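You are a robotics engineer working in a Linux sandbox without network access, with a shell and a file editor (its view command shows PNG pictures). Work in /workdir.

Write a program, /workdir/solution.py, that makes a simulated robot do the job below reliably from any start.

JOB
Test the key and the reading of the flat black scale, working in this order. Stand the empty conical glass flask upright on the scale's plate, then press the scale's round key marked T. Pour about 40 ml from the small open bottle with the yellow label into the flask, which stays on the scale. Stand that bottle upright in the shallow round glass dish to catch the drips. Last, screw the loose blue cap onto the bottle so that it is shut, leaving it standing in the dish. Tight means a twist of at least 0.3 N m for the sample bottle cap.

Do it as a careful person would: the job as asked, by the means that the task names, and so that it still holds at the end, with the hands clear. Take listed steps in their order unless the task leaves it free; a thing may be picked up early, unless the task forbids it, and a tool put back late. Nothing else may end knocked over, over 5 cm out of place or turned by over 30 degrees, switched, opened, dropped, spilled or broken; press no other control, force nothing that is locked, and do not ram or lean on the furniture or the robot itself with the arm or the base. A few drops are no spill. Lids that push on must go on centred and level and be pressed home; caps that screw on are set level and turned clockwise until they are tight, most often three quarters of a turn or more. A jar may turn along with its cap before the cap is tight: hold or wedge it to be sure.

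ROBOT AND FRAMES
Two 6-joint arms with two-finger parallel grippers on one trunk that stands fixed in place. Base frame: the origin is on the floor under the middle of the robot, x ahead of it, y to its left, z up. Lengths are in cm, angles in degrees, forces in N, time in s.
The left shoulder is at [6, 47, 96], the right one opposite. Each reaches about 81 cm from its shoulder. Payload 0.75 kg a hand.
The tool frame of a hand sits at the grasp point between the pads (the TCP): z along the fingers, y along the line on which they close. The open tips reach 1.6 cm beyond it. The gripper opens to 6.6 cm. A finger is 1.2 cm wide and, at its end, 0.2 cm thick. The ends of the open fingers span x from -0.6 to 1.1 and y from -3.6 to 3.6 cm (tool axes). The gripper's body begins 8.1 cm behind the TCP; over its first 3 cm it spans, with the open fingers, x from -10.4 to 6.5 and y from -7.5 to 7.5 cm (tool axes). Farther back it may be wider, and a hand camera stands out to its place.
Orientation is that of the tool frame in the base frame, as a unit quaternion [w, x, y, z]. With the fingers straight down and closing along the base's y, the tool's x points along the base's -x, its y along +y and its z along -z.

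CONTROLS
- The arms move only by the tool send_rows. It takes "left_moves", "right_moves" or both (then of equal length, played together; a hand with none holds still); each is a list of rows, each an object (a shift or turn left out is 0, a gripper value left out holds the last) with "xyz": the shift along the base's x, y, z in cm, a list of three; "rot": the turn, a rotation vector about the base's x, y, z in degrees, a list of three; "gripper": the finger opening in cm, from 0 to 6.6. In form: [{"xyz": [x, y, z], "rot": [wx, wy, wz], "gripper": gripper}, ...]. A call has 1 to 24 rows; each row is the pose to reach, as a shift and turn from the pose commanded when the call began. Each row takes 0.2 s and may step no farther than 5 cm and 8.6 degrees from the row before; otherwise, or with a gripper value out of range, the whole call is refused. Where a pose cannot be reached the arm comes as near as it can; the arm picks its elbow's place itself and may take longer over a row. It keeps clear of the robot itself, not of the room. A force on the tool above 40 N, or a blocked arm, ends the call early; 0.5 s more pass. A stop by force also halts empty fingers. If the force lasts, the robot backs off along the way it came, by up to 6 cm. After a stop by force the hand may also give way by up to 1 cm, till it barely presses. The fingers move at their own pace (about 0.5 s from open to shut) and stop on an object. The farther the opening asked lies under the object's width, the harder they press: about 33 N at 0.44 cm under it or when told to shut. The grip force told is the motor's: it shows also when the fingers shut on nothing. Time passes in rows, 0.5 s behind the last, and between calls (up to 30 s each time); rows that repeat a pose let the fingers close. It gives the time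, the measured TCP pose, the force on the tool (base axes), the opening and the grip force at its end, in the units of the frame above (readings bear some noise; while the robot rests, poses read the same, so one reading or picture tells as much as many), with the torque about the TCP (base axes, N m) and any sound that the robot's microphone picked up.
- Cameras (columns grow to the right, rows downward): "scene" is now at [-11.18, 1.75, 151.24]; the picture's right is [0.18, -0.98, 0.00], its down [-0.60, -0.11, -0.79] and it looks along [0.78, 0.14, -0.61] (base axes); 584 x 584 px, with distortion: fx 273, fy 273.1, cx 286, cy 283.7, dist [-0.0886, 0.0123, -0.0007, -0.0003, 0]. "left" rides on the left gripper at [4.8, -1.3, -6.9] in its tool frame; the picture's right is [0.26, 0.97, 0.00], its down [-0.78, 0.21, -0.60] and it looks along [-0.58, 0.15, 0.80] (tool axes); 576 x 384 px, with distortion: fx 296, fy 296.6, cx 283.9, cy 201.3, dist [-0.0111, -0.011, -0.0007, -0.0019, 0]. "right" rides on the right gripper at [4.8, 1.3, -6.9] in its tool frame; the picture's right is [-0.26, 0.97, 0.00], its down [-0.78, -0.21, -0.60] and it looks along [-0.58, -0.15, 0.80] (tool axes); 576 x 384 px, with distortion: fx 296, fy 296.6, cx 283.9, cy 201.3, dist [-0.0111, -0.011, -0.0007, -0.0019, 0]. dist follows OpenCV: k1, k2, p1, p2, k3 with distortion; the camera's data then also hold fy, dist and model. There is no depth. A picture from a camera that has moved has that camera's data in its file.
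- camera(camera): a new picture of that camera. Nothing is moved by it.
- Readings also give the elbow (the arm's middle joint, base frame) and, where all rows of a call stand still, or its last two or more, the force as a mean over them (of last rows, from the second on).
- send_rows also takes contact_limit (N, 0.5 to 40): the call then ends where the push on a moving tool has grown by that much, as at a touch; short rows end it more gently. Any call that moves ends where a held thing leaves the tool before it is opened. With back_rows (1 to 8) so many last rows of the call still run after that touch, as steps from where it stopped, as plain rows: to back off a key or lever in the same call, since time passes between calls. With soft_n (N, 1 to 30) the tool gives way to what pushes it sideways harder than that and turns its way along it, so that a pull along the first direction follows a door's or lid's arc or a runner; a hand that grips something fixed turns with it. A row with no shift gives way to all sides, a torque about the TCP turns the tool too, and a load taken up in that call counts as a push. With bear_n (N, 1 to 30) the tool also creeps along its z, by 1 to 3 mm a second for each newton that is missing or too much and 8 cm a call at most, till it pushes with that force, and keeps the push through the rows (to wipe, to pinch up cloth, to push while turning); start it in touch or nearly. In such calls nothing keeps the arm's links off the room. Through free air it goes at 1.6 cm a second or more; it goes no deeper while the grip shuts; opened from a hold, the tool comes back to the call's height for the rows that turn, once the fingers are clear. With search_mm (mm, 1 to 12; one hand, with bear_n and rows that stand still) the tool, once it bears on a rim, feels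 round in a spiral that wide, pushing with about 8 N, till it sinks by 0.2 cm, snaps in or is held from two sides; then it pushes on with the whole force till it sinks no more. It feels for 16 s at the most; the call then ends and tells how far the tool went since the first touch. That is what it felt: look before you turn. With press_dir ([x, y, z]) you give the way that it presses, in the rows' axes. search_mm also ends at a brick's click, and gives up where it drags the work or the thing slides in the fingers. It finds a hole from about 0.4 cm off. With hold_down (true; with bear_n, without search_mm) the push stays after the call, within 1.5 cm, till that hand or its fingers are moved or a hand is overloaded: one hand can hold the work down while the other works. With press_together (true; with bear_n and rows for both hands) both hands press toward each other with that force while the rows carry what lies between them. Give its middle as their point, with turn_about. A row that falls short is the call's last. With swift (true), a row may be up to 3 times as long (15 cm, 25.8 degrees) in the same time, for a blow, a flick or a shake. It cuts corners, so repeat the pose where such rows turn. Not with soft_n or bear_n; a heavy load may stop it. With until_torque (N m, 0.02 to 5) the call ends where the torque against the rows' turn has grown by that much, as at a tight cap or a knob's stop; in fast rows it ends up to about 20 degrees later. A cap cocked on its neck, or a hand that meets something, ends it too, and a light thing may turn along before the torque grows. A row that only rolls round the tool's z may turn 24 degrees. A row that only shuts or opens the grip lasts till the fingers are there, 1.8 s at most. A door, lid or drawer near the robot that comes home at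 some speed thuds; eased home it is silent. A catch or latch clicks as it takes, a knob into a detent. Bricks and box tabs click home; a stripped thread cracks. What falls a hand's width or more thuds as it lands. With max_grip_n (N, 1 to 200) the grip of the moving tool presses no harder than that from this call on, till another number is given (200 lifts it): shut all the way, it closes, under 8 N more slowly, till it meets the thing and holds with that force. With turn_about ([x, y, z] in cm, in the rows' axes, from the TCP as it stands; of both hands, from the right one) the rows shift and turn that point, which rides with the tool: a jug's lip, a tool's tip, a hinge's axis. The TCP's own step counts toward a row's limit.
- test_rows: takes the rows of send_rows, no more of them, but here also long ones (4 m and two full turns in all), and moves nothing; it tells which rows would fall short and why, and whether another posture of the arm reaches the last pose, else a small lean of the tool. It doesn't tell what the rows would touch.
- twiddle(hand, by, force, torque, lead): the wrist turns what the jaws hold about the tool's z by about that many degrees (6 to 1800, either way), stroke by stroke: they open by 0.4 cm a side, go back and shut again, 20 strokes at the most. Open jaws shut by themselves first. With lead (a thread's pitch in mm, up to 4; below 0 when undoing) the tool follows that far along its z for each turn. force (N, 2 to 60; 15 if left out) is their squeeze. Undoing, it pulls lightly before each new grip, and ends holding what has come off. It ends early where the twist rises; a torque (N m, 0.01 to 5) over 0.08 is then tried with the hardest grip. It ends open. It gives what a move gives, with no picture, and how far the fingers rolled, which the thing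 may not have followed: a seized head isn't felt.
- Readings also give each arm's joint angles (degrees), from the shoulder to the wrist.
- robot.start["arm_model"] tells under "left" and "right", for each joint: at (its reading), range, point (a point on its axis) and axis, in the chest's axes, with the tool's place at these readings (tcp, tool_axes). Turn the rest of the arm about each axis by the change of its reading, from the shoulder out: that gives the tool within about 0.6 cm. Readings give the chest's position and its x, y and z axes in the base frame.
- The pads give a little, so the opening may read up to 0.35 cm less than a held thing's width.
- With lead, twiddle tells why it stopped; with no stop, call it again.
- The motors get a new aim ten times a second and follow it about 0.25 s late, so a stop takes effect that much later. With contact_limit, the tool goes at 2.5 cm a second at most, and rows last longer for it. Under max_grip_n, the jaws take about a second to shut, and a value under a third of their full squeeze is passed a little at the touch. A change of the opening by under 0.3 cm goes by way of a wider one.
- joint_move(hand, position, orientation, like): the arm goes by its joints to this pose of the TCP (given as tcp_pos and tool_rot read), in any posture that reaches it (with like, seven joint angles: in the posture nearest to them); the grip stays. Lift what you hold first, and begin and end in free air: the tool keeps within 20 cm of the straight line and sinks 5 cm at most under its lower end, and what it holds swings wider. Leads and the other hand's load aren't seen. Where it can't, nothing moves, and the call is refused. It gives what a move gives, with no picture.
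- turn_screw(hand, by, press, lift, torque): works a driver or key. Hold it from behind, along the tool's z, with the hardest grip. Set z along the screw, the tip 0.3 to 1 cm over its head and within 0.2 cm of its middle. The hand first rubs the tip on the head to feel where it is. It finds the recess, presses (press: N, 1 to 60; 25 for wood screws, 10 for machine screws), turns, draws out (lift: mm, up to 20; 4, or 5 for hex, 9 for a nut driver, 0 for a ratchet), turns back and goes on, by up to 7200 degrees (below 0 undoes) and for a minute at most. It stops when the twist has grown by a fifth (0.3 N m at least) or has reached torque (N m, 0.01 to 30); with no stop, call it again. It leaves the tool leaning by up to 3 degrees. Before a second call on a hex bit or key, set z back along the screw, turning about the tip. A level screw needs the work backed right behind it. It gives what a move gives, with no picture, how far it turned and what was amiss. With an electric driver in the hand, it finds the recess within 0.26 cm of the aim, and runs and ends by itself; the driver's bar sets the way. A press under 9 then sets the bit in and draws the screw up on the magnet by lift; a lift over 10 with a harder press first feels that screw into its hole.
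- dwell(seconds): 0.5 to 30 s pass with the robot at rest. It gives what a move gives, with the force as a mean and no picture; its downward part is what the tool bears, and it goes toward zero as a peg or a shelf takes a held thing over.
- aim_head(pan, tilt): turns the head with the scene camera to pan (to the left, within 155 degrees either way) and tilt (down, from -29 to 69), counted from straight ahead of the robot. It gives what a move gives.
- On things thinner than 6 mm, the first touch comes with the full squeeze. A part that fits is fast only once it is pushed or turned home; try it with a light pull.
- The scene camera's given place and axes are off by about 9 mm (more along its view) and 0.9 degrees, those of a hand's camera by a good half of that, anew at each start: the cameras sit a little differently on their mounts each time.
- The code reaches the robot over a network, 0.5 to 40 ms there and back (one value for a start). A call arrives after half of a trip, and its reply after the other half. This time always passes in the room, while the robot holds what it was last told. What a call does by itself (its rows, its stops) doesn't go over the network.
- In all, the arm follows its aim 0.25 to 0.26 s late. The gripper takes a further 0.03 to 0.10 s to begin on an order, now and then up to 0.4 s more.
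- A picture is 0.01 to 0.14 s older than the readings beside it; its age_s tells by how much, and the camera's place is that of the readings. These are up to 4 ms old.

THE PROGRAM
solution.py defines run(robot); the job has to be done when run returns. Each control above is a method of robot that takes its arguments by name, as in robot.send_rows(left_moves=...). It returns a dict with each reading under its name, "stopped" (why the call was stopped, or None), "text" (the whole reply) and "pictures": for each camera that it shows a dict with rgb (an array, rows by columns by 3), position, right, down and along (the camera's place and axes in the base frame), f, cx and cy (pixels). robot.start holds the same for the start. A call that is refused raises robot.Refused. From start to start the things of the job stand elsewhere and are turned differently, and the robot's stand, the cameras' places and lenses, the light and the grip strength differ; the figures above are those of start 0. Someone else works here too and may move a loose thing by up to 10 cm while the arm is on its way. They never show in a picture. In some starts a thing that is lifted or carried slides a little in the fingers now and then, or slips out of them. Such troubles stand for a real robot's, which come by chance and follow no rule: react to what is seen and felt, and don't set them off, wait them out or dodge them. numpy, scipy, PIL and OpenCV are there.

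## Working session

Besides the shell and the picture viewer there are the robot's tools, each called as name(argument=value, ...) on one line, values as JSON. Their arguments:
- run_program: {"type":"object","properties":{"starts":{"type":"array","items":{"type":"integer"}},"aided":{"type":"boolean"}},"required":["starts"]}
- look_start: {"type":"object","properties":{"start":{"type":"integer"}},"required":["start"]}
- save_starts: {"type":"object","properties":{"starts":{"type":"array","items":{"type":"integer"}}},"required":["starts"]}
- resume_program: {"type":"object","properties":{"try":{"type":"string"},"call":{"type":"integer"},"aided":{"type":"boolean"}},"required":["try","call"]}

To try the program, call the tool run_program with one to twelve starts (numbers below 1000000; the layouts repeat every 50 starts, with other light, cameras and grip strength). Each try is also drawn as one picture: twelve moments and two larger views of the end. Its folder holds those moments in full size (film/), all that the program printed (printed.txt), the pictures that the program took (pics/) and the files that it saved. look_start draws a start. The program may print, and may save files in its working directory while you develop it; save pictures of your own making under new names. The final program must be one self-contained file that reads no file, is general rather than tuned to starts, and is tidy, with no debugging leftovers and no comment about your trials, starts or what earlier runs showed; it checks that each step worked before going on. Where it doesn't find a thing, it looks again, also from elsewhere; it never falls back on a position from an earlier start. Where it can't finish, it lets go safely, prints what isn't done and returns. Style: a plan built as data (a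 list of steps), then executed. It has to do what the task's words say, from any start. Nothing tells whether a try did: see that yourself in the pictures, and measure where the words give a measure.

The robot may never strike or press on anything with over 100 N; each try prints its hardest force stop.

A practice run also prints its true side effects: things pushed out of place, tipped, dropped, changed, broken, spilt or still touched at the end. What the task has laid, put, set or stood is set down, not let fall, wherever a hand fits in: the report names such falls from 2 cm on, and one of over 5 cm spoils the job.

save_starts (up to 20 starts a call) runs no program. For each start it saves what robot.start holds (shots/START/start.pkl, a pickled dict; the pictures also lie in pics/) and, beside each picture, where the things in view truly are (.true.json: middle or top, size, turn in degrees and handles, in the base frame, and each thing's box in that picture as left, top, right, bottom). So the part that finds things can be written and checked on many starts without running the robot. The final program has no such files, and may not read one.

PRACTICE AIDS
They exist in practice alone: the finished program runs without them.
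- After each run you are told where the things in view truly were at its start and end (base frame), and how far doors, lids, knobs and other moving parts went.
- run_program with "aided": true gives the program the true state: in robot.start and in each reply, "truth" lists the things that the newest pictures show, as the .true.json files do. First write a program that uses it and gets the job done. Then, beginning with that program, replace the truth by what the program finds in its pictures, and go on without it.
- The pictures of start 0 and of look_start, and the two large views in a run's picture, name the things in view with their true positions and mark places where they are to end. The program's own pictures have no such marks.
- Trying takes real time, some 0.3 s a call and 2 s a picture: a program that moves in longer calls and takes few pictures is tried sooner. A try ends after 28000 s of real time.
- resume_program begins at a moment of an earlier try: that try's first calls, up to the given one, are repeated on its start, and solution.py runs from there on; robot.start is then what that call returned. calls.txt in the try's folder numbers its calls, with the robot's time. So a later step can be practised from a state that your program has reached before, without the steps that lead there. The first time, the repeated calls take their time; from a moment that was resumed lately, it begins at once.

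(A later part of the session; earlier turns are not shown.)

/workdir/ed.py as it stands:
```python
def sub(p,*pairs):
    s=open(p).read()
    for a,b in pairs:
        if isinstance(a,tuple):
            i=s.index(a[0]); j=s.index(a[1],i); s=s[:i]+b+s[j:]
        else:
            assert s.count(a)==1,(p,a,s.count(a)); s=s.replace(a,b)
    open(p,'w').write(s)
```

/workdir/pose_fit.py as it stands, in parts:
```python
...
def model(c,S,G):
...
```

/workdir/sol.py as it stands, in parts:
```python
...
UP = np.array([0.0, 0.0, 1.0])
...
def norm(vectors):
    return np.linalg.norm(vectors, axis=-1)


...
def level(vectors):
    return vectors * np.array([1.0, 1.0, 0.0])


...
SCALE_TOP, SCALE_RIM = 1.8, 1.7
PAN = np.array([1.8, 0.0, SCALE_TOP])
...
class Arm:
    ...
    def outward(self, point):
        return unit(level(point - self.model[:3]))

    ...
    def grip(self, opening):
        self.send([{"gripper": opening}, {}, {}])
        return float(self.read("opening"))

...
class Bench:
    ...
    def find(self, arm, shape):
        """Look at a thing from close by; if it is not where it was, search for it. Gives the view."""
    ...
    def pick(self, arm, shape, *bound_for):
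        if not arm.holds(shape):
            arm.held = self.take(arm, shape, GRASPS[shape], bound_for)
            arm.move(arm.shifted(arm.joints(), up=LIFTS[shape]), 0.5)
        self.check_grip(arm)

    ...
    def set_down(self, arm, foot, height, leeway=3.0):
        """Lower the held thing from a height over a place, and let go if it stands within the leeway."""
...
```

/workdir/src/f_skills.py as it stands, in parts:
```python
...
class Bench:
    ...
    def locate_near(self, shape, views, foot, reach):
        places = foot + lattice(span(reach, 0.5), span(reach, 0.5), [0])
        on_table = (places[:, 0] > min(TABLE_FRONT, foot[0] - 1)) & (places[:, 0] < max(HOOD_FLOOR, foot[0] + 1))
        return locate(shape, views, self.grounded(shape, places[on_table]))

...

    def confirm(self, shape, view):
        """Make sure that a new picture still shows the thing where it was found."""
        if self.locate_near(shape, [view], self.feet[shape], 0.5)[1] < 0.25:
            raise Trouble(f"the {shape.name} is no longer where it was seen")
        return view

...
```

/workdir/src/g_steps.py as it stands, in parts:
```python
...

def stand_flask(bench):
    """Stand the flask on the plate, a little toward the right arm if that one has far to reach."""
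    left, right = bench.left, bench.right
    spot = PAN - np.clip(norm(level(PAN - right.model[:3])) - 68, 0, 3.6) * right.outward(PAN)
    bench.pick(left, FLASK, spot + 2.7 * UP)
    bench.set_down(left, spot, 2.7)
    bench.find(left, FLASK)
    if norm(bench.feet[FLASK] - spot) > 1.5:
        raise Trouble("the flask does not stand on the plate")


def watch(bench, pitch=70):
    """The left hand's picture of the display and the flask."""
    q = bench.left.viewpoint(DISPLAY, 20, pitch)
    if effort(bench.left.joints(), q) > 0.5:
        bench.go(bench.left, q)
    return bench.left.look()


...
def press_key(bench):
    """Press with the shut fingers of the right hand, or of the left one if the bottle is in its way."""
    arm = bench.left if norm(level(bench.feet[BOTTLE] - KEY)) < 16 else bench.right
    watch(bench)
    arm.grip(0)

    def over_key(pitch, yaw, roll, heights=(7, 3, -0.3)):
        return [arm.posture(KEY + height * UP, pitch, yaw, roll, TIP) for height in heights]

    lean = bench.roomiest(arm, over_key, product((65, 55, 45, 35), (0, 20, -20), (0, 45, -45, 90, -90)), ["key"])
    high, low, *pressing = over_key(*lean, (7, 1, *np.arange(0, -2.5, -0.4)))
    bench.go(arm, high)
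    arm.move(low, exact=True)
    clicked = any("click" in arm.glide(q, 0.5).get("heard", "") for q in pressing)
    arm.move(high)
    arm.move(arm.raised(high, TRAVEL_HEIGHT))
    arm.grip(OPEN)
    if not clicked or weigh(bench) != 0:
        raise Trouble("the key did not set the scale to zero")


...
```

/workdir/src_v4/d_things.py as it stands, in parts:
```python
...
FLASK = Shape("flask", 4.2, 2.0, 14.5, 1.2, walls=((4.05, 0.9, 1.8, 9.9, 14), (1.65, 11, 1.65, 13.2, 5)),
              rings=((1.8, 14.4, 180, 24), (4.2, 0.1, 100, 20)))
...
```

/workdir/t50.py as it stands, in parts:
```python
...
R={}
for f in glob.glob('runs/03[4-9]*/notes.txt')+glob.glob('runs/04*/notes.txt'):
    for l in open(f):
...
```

```bash
cd /workdir && for f in runs/0[234]*_start*/notes.txt; do awk -v f=$f '/STEP/{s=$4} /  moved /{print f, s, $0}' $f; done | grep -v "tighten\|put_back\|bring_near" | sed 's/runs\///; s/\/notes.txt//' | awk '{print}' | cut -c1-130 | tail -70; grep -n "moved" devtail.py
```

```text
021_start4 stand_flask 53 107s   moved conical flask [ 5.9 -7.2  0. ] 0
026_start12 stand_flask 87 167s   moved conical flask [ 1.2 -1.  -4.6] 0
026_start12 stand_flask 90 173s   moved conical flask [4.1 2.5 0. ] 0
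026_start21 stand_flask 54 108s   moved conical flask [4.5 8.6 0. ] 0
026_start33 stand_flask 76 142s   moved conical flask [ 0.8 -0.6 -2.4] 0
026_start37 stand_flask 94 183s   moved conical flask [ 1.2 -0.7 -3.8] 0
026_start4 stand_flask 74 138s   moved conical flask [ 0.5 -0.9 -3.3] 0
027_start37 stand_flask 53 107s   moved conical flask [-0.5 -5.3  0. ] 0
028_start35  10 299s   moved sample bottle [0.  0.  2.7] 1
028_start35  23 311s   moved sample bottle [0.  0.1 2.5] 1
028_start35  35 321s   moved sample bottle [-0.1 -0.1  1.9] 0
028_start35  47 332s   moved sample bottle [ 0.  -0.1  2.3] 1
028_start35  57 340s   moved sample bottle [-0.1  0.1  1.8] 1
028_start35  67 349s   moved sample bottle [ 0.  -0.1  1.8] 0
028_start35  77 357s   moved sample bottle [0.1 0.  2.4] 1
028_start35  88 366s   moved sample bottle [0.  0.  2.5] 2
028_start35  100 377s   moved sample bottle [ 0.  -0.1  2. ] 1
028_start35  113 392s   moved sample bottle [0.  0.  2.2] 2
028_start35  128 410s   moved sample bottle [ 0.1 -0.1  2.7] 4
028_start35  142 425s   moved sample bottle [0.1 0.  2.8] 4
028_start35  157 443s   moved sample bottle [0.1 0.1 2.8] 3
028_start35  170 457s   moved sample bottle [0.  0.1 2.6] 3
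028_start35  185 474s   moved sample bottle [0.1 0.  2.7] 3
028_start35  191 481s   moved sample bottle [ 0.6  0.  -2. ] 1
032_start27 stand_flask 74 136s   moved conical flask [ 0.1 -0.6 -1.5] 0
033_start19 stand_flask 79 155s   moved conical flask [ 0.6 -0.4 -2.1] 0
034_start12 stand_flask 75 146s   moved conical flask [ 0.6 -0.8 -2.9] 0
034_start33 stand_flask 61 121s   moved conical flask [-5.   4.2  0. ] 0
034_start34 stand_flask 54 109s   moved conical flask [-0.8  5.8  0. ] 0
034_start35 stand_flask 75 147s   moved conical flask [ 0.7 -0.7 -2.4] 0
034_start37 stand_flask 74 144s   moved conical flask [ 0.7 -0.8 -2.6] 0
034_start7 stand_flask 54 110s   moved conical flask [3.1 9.3 0. ] 0
037_start51 stand_flask 76 148s   moved conical flask [ 0.6 -0.2 -1.8] 0
038_start80 stand_flask 54 109s   moved conical flask [-3.7  7.2  0. ] 0
038_start85 stand_flask 75 147s   moved conical flask [ 0.2 -0.7 -2. ] 0
039_start53 stand_flask 55 112s   moved conical flask [ 7.6 -1.4  0. ] 0
039_start53 pour 127 217s   moved sample bottle [-1.8  1.8  0. ] 90
039_start58 stand_flask 54 112s   moved conical flask [-2.5  9.6  0. ] 0
040_start63 survey 54 108s   moved conical flask [ 3.5 -4.8  0. ] 0
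041_start121 stand_flask 56 113s   moved conical flask [5.  2.9 0. ] 0
041_start83 press_key 84 153s   moved conical flask [-2.7  1.3  0. ] 0
21:        if n in NAME.values() and n in TH and norm(np.subtract(t['centre'],TH[n]['centre']))>1.5 and not any(a.held and NAME[a.held.shape.name]==n for a in ARMS.values()): note('  moved',n,np.subtract(t['centre'],TH[n]['centre']),t['tilt'])
```

```bash
cd /workdir && python3 - <<'E'
from ed import sub
sub('src/f_skills.py',
('''    def confirm(self, shape, view):
        """Make sure that a new picture still shows the thing where it was found."""
        if self.locate_near(shape, [view], self.feet[shape], 0.5)[1] < 0.25:
''','''    def in_place(self, shape, view):
        """Whether a new picture still shows the thing where it was found."""
        return self.locate_near(shape, [view], self.feet[shape], 0.5)[1] > 0.25

    def confirm(self, shape, view):
        if not self.in_place(shape, view):
'''))
sub('src/g_steps.py',
('''    watch(bench)
    arm.grip(0)
''','''    if not bench.in_place(FLASK, watch(bench)) or bench.feet[FLASK][2] < SCALE_TOP - 0.5:
        stand_flask(bench)
        bench.confirm(FLASK, watch(bench))
    arm.grip(0)
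'''))
E
cat devtail.py; cat final.sh; cat src/a_head.py src/b_geom.py src/d_things.py
```

```text
# ---- DEV HARNESS
import pickle, traceback, sys
np.set_printoptions(precision=2,suppress=True,linewidth=200)
LOG=[]; TH={}; ARMS={}; NOTES=[]; STATE={}; BRIEF=[]
def _tag(): return '/'.join(f.name for f in traceback.extract_stack()[:-1] if f.filename.endswith('solution.py') and f.name[0] not in '_<' and f.name not in('run','main','view','look','send','glide','advance','call','attempt','note','move','carry_out'))
def _plain(b): return dict(feet={s.name:f.copy() for s,f in b.feet.items()},extra={k:v for k,v in vars(b).items() if k not in('link','arms','feet','left','right')},arms={h:{**{k:v for k,v in vars(a).items() if k not in('link','sightings','held')},'held':a.held and (a.held.shape.name,a.held.foot,a.held.axis)} for h,a in ARMS.items()})
def note(*a,bench=None):
    st=LOG[-1]['state'] if LOG else {}
    s=' '.join('%.2f'%x if isinstance(x,float) else str(x) for x in a)
    if a[0]=='tip' and B_ in TH:
        f,ax=ARMS['right'].load_pose(); u=unit(level(ax)); d=lip_of(T(B_)-4.675*ax,ax)-T(F_)-7.25*UP; s+=' tilt %.1f true %s along %.2f side %.2f up %.2f'%(tilt_of(ax),TH[B_]['tilt'],d@u,np.cross(u,d)[2],d[2])
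    NOTES.append('%d %.0fs %s'%(len(LOG),st.get('clock',0),s))
_call=Link.call
def _logged(self,control,**k):
    try: r=_call(self,control,**k)
    except Trouble as e: note('REFUSED',_tag(),e); raise
    for t in r.get('truth',[]):
        n=t['name']
        if n in NAME.values() and n in TH and norm(np.subtract(t['centre'],TH[n]['centre']))>1.5 and not any(a.held and NAME[a.held.shape.name]==n for a in ARMS.values()): note('  moved',n,np.subtract(t['centre'],TH[n]['centre']),t['tilt'])
        TH[n]=t
    tag=_tag(); rr=r
    if control!='camera': rr={a:b for a,b in r.items() if a!='pictures'}
    LOG.append(dict(name=control,args=k,r=rr,state={a:b for a,b in self.readings.items() if a not in('pictures','truth','text')},tag=tag,models={h:a.model.copy() for h,a in ARMS.items()},bench=_plain(STATE['b']) if STATE else None))
    if r['stopped']: note('STOPPED',tag,r['stopped'][:150])
    for a in r:
        if 'reach' in a or 'short' in a or "can't" in a or 'itself' in a: note('EXTRA',tag,a[:130],str(r[a])[:160])
    if 'heard' in r: note('HEARD',tag,r['heard'])
    if control=='camera' and k['camera'] in ARMS:
        a=ARMS[k['camera']]
        if a.held and NAME[a.held.shape.name] in [t['name'] for t in r.get('truth',[])]:
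            f,ax=a.load_pose(); n=NAME[a.held.shape.name]; note('  held',a.held.shape.name,'err',f+ax*MID(a.held.shape)-T(n),'tilt',float(tilt_of(ax)),TH[n]['tilt'],'op',a.read('opening'),*(('rel',T(n)-T(B_ if a.held.shape is CAP else D_)) if a.held.shape is not FLASK and D_ in TH else ()))
    return r
Link.call=_logged
_init=Arm.__init__
def _arm(self,*a): _init(self,*a); ARMS[self.hand]=self
Arm.__init__=_arm
_binit=Bench.__init__
def _bench(self,*a): _binit(self,*a); STATE['b']=self
Bench.__init__=_bench
F_,B_,D_,C_='conical flask','sample bottle','glass dish','sample bottle cap'
NAME={'flask':F_,'bottle':B_,'dish':D_,'cap':C_,'capped bottle':C_,'shut bottle':C_}
def MID(s): return s.height-1.25 if s.blue else s.height/2
def T(n): return np.array(TH[n]['centre'])-TH['bench scale pan']['top']+PAN
_locate=locate
def locate(shape,views,places):
    f,s=_locate(shape,views,places); n=NAME[shape.name]
    note('  loc',_tag()[:-7],shape.name,f,float(s),*(('err',f+MID(shape)*UP-T(n)) if n in TH else ())); return f,s
_move=Arm.move
def _mv(self,goal,speed=1.0,exact=False):
    n=len(LOG); r=_move(self,goal,speed,exact)
    if exact: note('  exact',_tag(),len(LOG)-n,self.pose()[0]-self.pose(goal)[0])
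    return r
Arm.move=_mv
_run=globals().get('run')
def run(robot):
    for t in robot.start.get('truth',[]): TH[t['name']]=t
    try: globals().get('main',_run)(robot)
    except Exception as e: note('CRASH','/'.join('%s:%d'%(f.name,f.lineno) for f in traceback.extract_tb(e.__traceback__)[1:]),repr(e)); print(NOTES[-1])
    finally:
        pickle.dump(robot.start,open('start.pkl','wb')); pickle.dump(LOG,open('log.pkl','wb')); open('notes.txt','w').write('\n'.join(NOTES)+'\n')
#!/bin/sh
cd /workdir; cat src/[a-z]_*.py | grep -v 'note(' | python3 -c "
import sys,re
s=sys.stdin.read()
s=re.sub(r'\n+# -----', '\n\n\n# -----', s); s=re.sub(r'\n{4,}','\n\n\n',s)
open('solution.py','w').write(s.rstrip()+'\n')"
"""Weigh about 40 ml of a sample into a flask, stand the bottle in its dish and cap it.

Lengths are in cm and angles in degrees. Places are given in the bench frame: its origin lies on
the table under the middle of the scale, x points from the display to the scale's back, z is up.
Each arm learns where it stands in that frame from its own camera's pictures of the scale.
"""
from contextlib import suppress
from copy import copy
from dataclasses import dataclass
from itertools import product

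import cv2
import numpy as np
from scipy.ndimage import gaussian_filter1d, map_coordinates
from scipy.optimize import least_squares
from scipy.spatial.distance import cdist
from scipy.spatial.transform import Rotation

def note(*a,**k): pass

# ---------------------------------------------------------------- geometry

UP = np.array([0.0, 0.0, 1.0])


class Trouble(Exception):
    """A step did not work out this time."""


def rotation(vector):
    return Rotation.from_rotvec(np.array(vector, float), degrees=True).as_matrix()


def rotation_vector(matrix):
    return Rotation.from_matrix(matrix).as_rotvec(degrees=True)


def about_x(angle):
    return rotation([angle, 0, 0])


def about_y(angle):
    return rotation([0, angle, 0])


def about_z(angle):
    return rotation([0, 0, angle])


def norm(vectors):
    return np.linalg.norm(vectors, axis=-1)


def unit(vectors):
    return vectors / (norm(vectors)[..., None] + 1e-9)


def level(vectors):
    return vectors * np.array([1.0, 1.0, 0.0])


def at_height(point, height):
    return level(point) + height * UP


def heading(vector):
    return np.degrees(np.arctan2(vector[1], vector[0]))


def tilt_of(axis):
    return np.degrees(np.arccos(np.clip(axis[2], -1, 1)))


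def span(half, step):
    return np.arange(-half, half + step / 2, step)


def lattice(*axes):
    """All combinations of the given values, one to a row."""
    return np.stack(np.meshgrid(*axes, indexing="ij"), -1).reshape(-1, len(axes)).astype(float)


UPPER_ARM = np.array([5.955, 0.0, 30.0])
FOREARM = 30.0
WRIST_TO_TCP = 19.98
JOINT_RANGE = np.array([[-170, -100, 25, -165, 7, -168], [170, 68, 172, 165, 120, 168]])


def chain(q):
    """The tool's place and axes, and each joint's place and axis, counted from the shoulder."""
    waist = about_z(q[0])
    upper = waist @ about_y(q[1])
    lower = upper @ about_y(q[2] - 90) @ about_x(q[3])
    tool = lower @ about_y(q[4] + 90) @ about_z(q[5])
    elbow = upper @ UPPER_ARM
    wrist = elbow + FOREARM * lower[:, 0]
    pivots = np.array([np.zeros(3), np.zeros(3), elbow, wrist, wrist, wrist])
    axes = np.array([UP, waist[:, 1], waist[:, 1], lower[:, 0], lower[:, 1], tool[:, 2]])
    return wrist + WRIST_TO_TCP * tool[:, 2], tool, pivots, axes


def tool_axes(azimuth, pitch, roll=0.0):
    """Fingers toward the azimuth, pitched down from level, then rolled about themselves."""
    return about_z(azimuth) @ about_y(pitch + 90) @ about_z(roll)


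def inverse(tcp, tool):
    """Joint angles for a tool pose counted from the shoulder, or None if it is out of reach."""
    wrist = tcp - WRIST_TO_TCP * tool[:, 2]
    upper, set_back = norm(UPPER_ARM), np.degrees(np.arctan2(UPPER_ARM[0], UPPER_ARM[2]))
    cosine = (wrist @ wrist - upper**2 - FOREARM**2) / (2 * upper * FOREARM)
    if abs(cosine) > 1:
        return None
    bend = np.arccos(cosine)
    lift = np.degrees(np.arctan2(FOREARM * np.sin(bend), upper + FOREARM * cosine))
    arm = heading(wrist), tilt_of(unit(wrist)) - lift - set_back, np.degrees(bend) + set_back
    rest = (about_z(arm[0]) @ about_y(arm[1] + arm[2] - 90)).T @ tool
    twist = np.degrees(np.arctan2(rest[1, 2], -rest[2, 2]))
    rest = about_x(-twist) @ rest
    pitch, roll = np.arctan2(-rest[2, 2], rest[0, 2]), np.arctan2(rest[1, 0], rest[1, 1])
    q = np.array([*arm, twist, np.degrees(pitch), np.degrees(roll)])
    return q if (JOINT_RANGE[0] <= q).all() and (q <= JOINT_RANGE[1]).all() else None


def ease(q):
    """How far a posture is from being awkward: 0 if it is, 2 or more if it is an easy one.

    The wrist is kept bent: when it is nearly straight, the hand strays from where it is read.
    """
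    far = norm(level(chain(q)[2][3]))
    return min(far / 6, (q[2] - 38) / 8, (q[4] - 13) / 3.5, *(JOINT_RANGE[1] - abs(q))[3:] / [10, 3, 5])

# ---------------------------------------------------------------- round things


@dataclass(frozen=True)
class Shape:
    """A round thing by the lines that it shows, with heights counted from its foot."""

    name: str
    radius: float
    top_radius: float
    height: float
    weight: float
    walls: tuple  # straight stretches of its profile: radius and height at either end, points
    rings: tuple  # radius, height, how far round it shows from the front, points
    blue: bool = False

    def outline(self, feet, eye):
        """Points of its lines and their directions when it stands upright at each of the places."""
        feet = feet[:, None]
        front = level(eye - feet)
        above, away, front = (eye - feet)[..., 2:], norm(front)[..., None], unit(front)
        side = np.cross(UP, front)
        points, directions = [], []
        for (r0, z0, r1, z1, count), sign in product(self.walls, (1, -1)):
            r, z = np.linspace([r0], [r1], count), np.linspace([z0], [z1], count)
            slope = (r1 - r0) / (z1 - z0)
            angle = sign * np.arccos(np.clip((r + slope * (above - z)) / away, -1, 1))
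            spoke = np.cos(angle) * front + np.sin(angle) * side
            points.append(feet + r * spoke + z * UP)
            directions.append(slope * spoke + UP)
        for r, z, arc, count in self.rings:
            angle = np.radians(np.linspace([-arc], [arc], 2 * count + 1)[1::2])
            points.append(feet + r * (np.cos(angle) * front + np.sin(angle) * side) + z * UP)
            directions.append(np.cos(angle) * side - np.sin(angle) * front)
        return np.concatenate(points, 1), np.concatenate(directions, 1)

    def face(self, foot, axis, eye):
        """Points on the side of it that faces the eye."""
        profile = sorted([(wall[i + 1], wall[i]) for wall in self.walls for i in (0, 2)]
                         + [(z, abs(r)) for r, z, *_ in self.rings])
        heights = np.arange(-0.1, self.height + 0.2, 0.1)[:, None, None]
        spokes = rotation(np.outer(span(70, 10), axis)) @ unit(np.cross(axis, np.cross(eye - foot, axis)))
        return (foot + heights * axis + np.interp(heights, *zip(*profile)) * spokes).reshape(-1, 3)

    def hull(self, foot, axis):
        """Points on its surface."""
        side = unit(np.cross(axis, [0, 1, 0]))
        spokes = rotation(np.outer(np.arange(0, 360, 20), axis)) @ side
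        sections = np.linspace([self.radius, 0], [self.top_radius, self.height], 4)
        return np.concatenate([foot + r * spokes + z * axis for r, z in sections])

    def gaps(self, foot, points):
        """How far the points are from it when it stands upright."""
        heights = points[:, 2] - foot[2]
        radii = np.interp(heights, [0, 0.7 * self.height], [self.radius, self.top_radius])
        return np.maximum(norm(level(points - foot)) - radii, heights - self.height)


FLASK = Shape("flask", 4.2, 2.0, 14.5, 1.2, walls=((4.05, 0.9, 1.8, 9.9, 14), (1.65, 11, 1.65, 13.2, 5)),
              rings=((1.8, 14.4, 180, 24), (4.2, 0.1, 100, 20)))
BOTTLE = Shape("bottle", 2.8, 2.4, 9.35, 1.7, walls=((2.8, 0.6, 2.8, 4.8, 9), (2.1, 7.7, 2.1, 8.9, 4)),
               rings=((1.95, 9.35, 180, 24), (2.28, 6.8, 100, 16), (2.72, 0.2, 90, 14)))
DISH = Shape("dish", 3.8, 3.8, 1.5, 0.3, walls=(), rings=((3.7, 1.45, 180, 48), (3.7, 0.1, 70, 10)))


def with_cap(name, radius, weight, z):
    """A thing that is known by the blue cap, whose lower edge is z above its foot."""
    return Shape(name, radius, 2.6, z + 2.5, weight, walls=((2.58, z + 0.2, 2.58, z + 1.9, 5),),
                 rings=((-2.45, z + 2.4, 80, 20), (2.6, z, 80, 20)), blue=True)


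CAP_SEAT = 7.65  # height of the cap's lower edge where the thread takes it
CAP = with_cap("cap", 2.6, 0.1, 0.0)
CAPPED = with_cap("capped bottle", 2.8, 0.7, CAP_SEAT)
SHUT = with_cap("shut bottle", 2.8, 0.7, CAP_SEAT - 0.3)


def line_field(view, blue, blur):
    """At each pixel a complex number: twice the angle of the line there, and how plain it is (to 1)."""
    rgb = np.log(cv2.GaussianBlur(view.rgb, (0, 0), 0.7) + 40)
    image = rgb[..., 2] - rgb[..., :2].mean(2) if blue else rgb.mean(2)
    dx, dy = cv2.Scharr(image, -1, 1, 0) / 32, cv2.Scharr(image, -1, 0, 1) / 32
    xx, yy, xy = (cv2.GaussianBlur(part, (0, 0), blur) for part in (dx * dx, dy * dy, dx * dy))
    return (yy - xx - 2j * xy) / (xx + yy + (0.06 if blue else 0.015) * np.sqrt(xx + yy) + 1e-9)


class Finder:
    """Scores poses of a shape by how well its outline lies on the lines in some views."""

    def __init__(self, shape, views, blur=0.8):
        self.shape, self.views = shape, views
        self.fields = [line_field(view, shape.blue, blur) for view in views]

    def scores(self, feet, order=1):
        total, count = 0.0, 12.0
        for view, field in zip(self.views, self.fields):
            points, directions = self.shape.outline(feet, view.place)
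            at = view.pixels(points)
            along = unit(view.pixels(points + 0.02 * directions) - at) @ [1, -1j]
            shown = sample(view.free, at, 0)
            total = total + ((sample(field, at, order) * along**2).real * shown).sum(1)
            count = count + shown.sum(1)
        return total / np.sqrt(count * (12 + len(self.views) * shown.shape[1]))


def locate(shape, views, places):
    """The foot of the upright shape that fits best at or near one of the places, and its score."""
    rough = Finder(shape, views, 1.6).scores(places, order=0)
    near = lattice(span(0.2, 0.2), span(0.2, 0.2), [0])
    feet = (places[np.argsort(-rough)[:40], None] + near).reshape(-1, 3)
    finder = Finder(shape, views)
    feet = feet[finder.scores(feet).argmax()] + lattice(span(0.2, 0.04), span(0.2, 0.04), [0])
    scores = finder.scores(feet)
    return feet[scores.argmax()], scores.max()
```

```bash
cd /workdir && python3 - <<'E'
from ed import sub
sub('src/g_steps.py',
('''def stand_flask(bench):
    """Stand the flask on the plate, a little toward the right arm if that one has far to reach."""
    left, right = bench.left, bench.right
    spot = PAN - np.clip(norm(level(PAN - right.model[:3])) - 68, 0, 3.6) * right.outward(PAN)
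    bench.pick(left, FLASK, spot + 2.7 * UP)
    bench.set_down(left, spot, 2.7)
    bench.find(left, FLASK)
    if norm(bench.feet[FLASK] - spot) > 1.5:
''','''def flask_spot(bench):
    """The flask's place on the plate: a little toward the right arm if that one has far to reach."""
    return PAN - np.clip(norm(level(PAN - bench.right.model[:3])) - 68, 0, 3.6) * bench.right.outward(PAN)


def on_plate(bench):
    return norm(bench.feet[FLASK] - flask_spot(bench)) < 1.5


def stand_flask(bench):
    left, spot = bench.left, flask_spot(bench)
    bench.pick(left, FLASK, spot + 2.7 * UP)
    bench.set_down(left, spot, 2.7)
    bench.find(left, FLASK)
    if not on_plate(bench):
'''),
('''watch(bench)) or bench.feet[FLASK][2] < SCALE_TOP - 0.5:''','''watch(bench)) or not on_plate(bench):'''))
E
./build.sh devtail.py && N=TROUBLE python3 dry.py 0:12 1 2>&1 | tail -5
```

```text
(no output)
```

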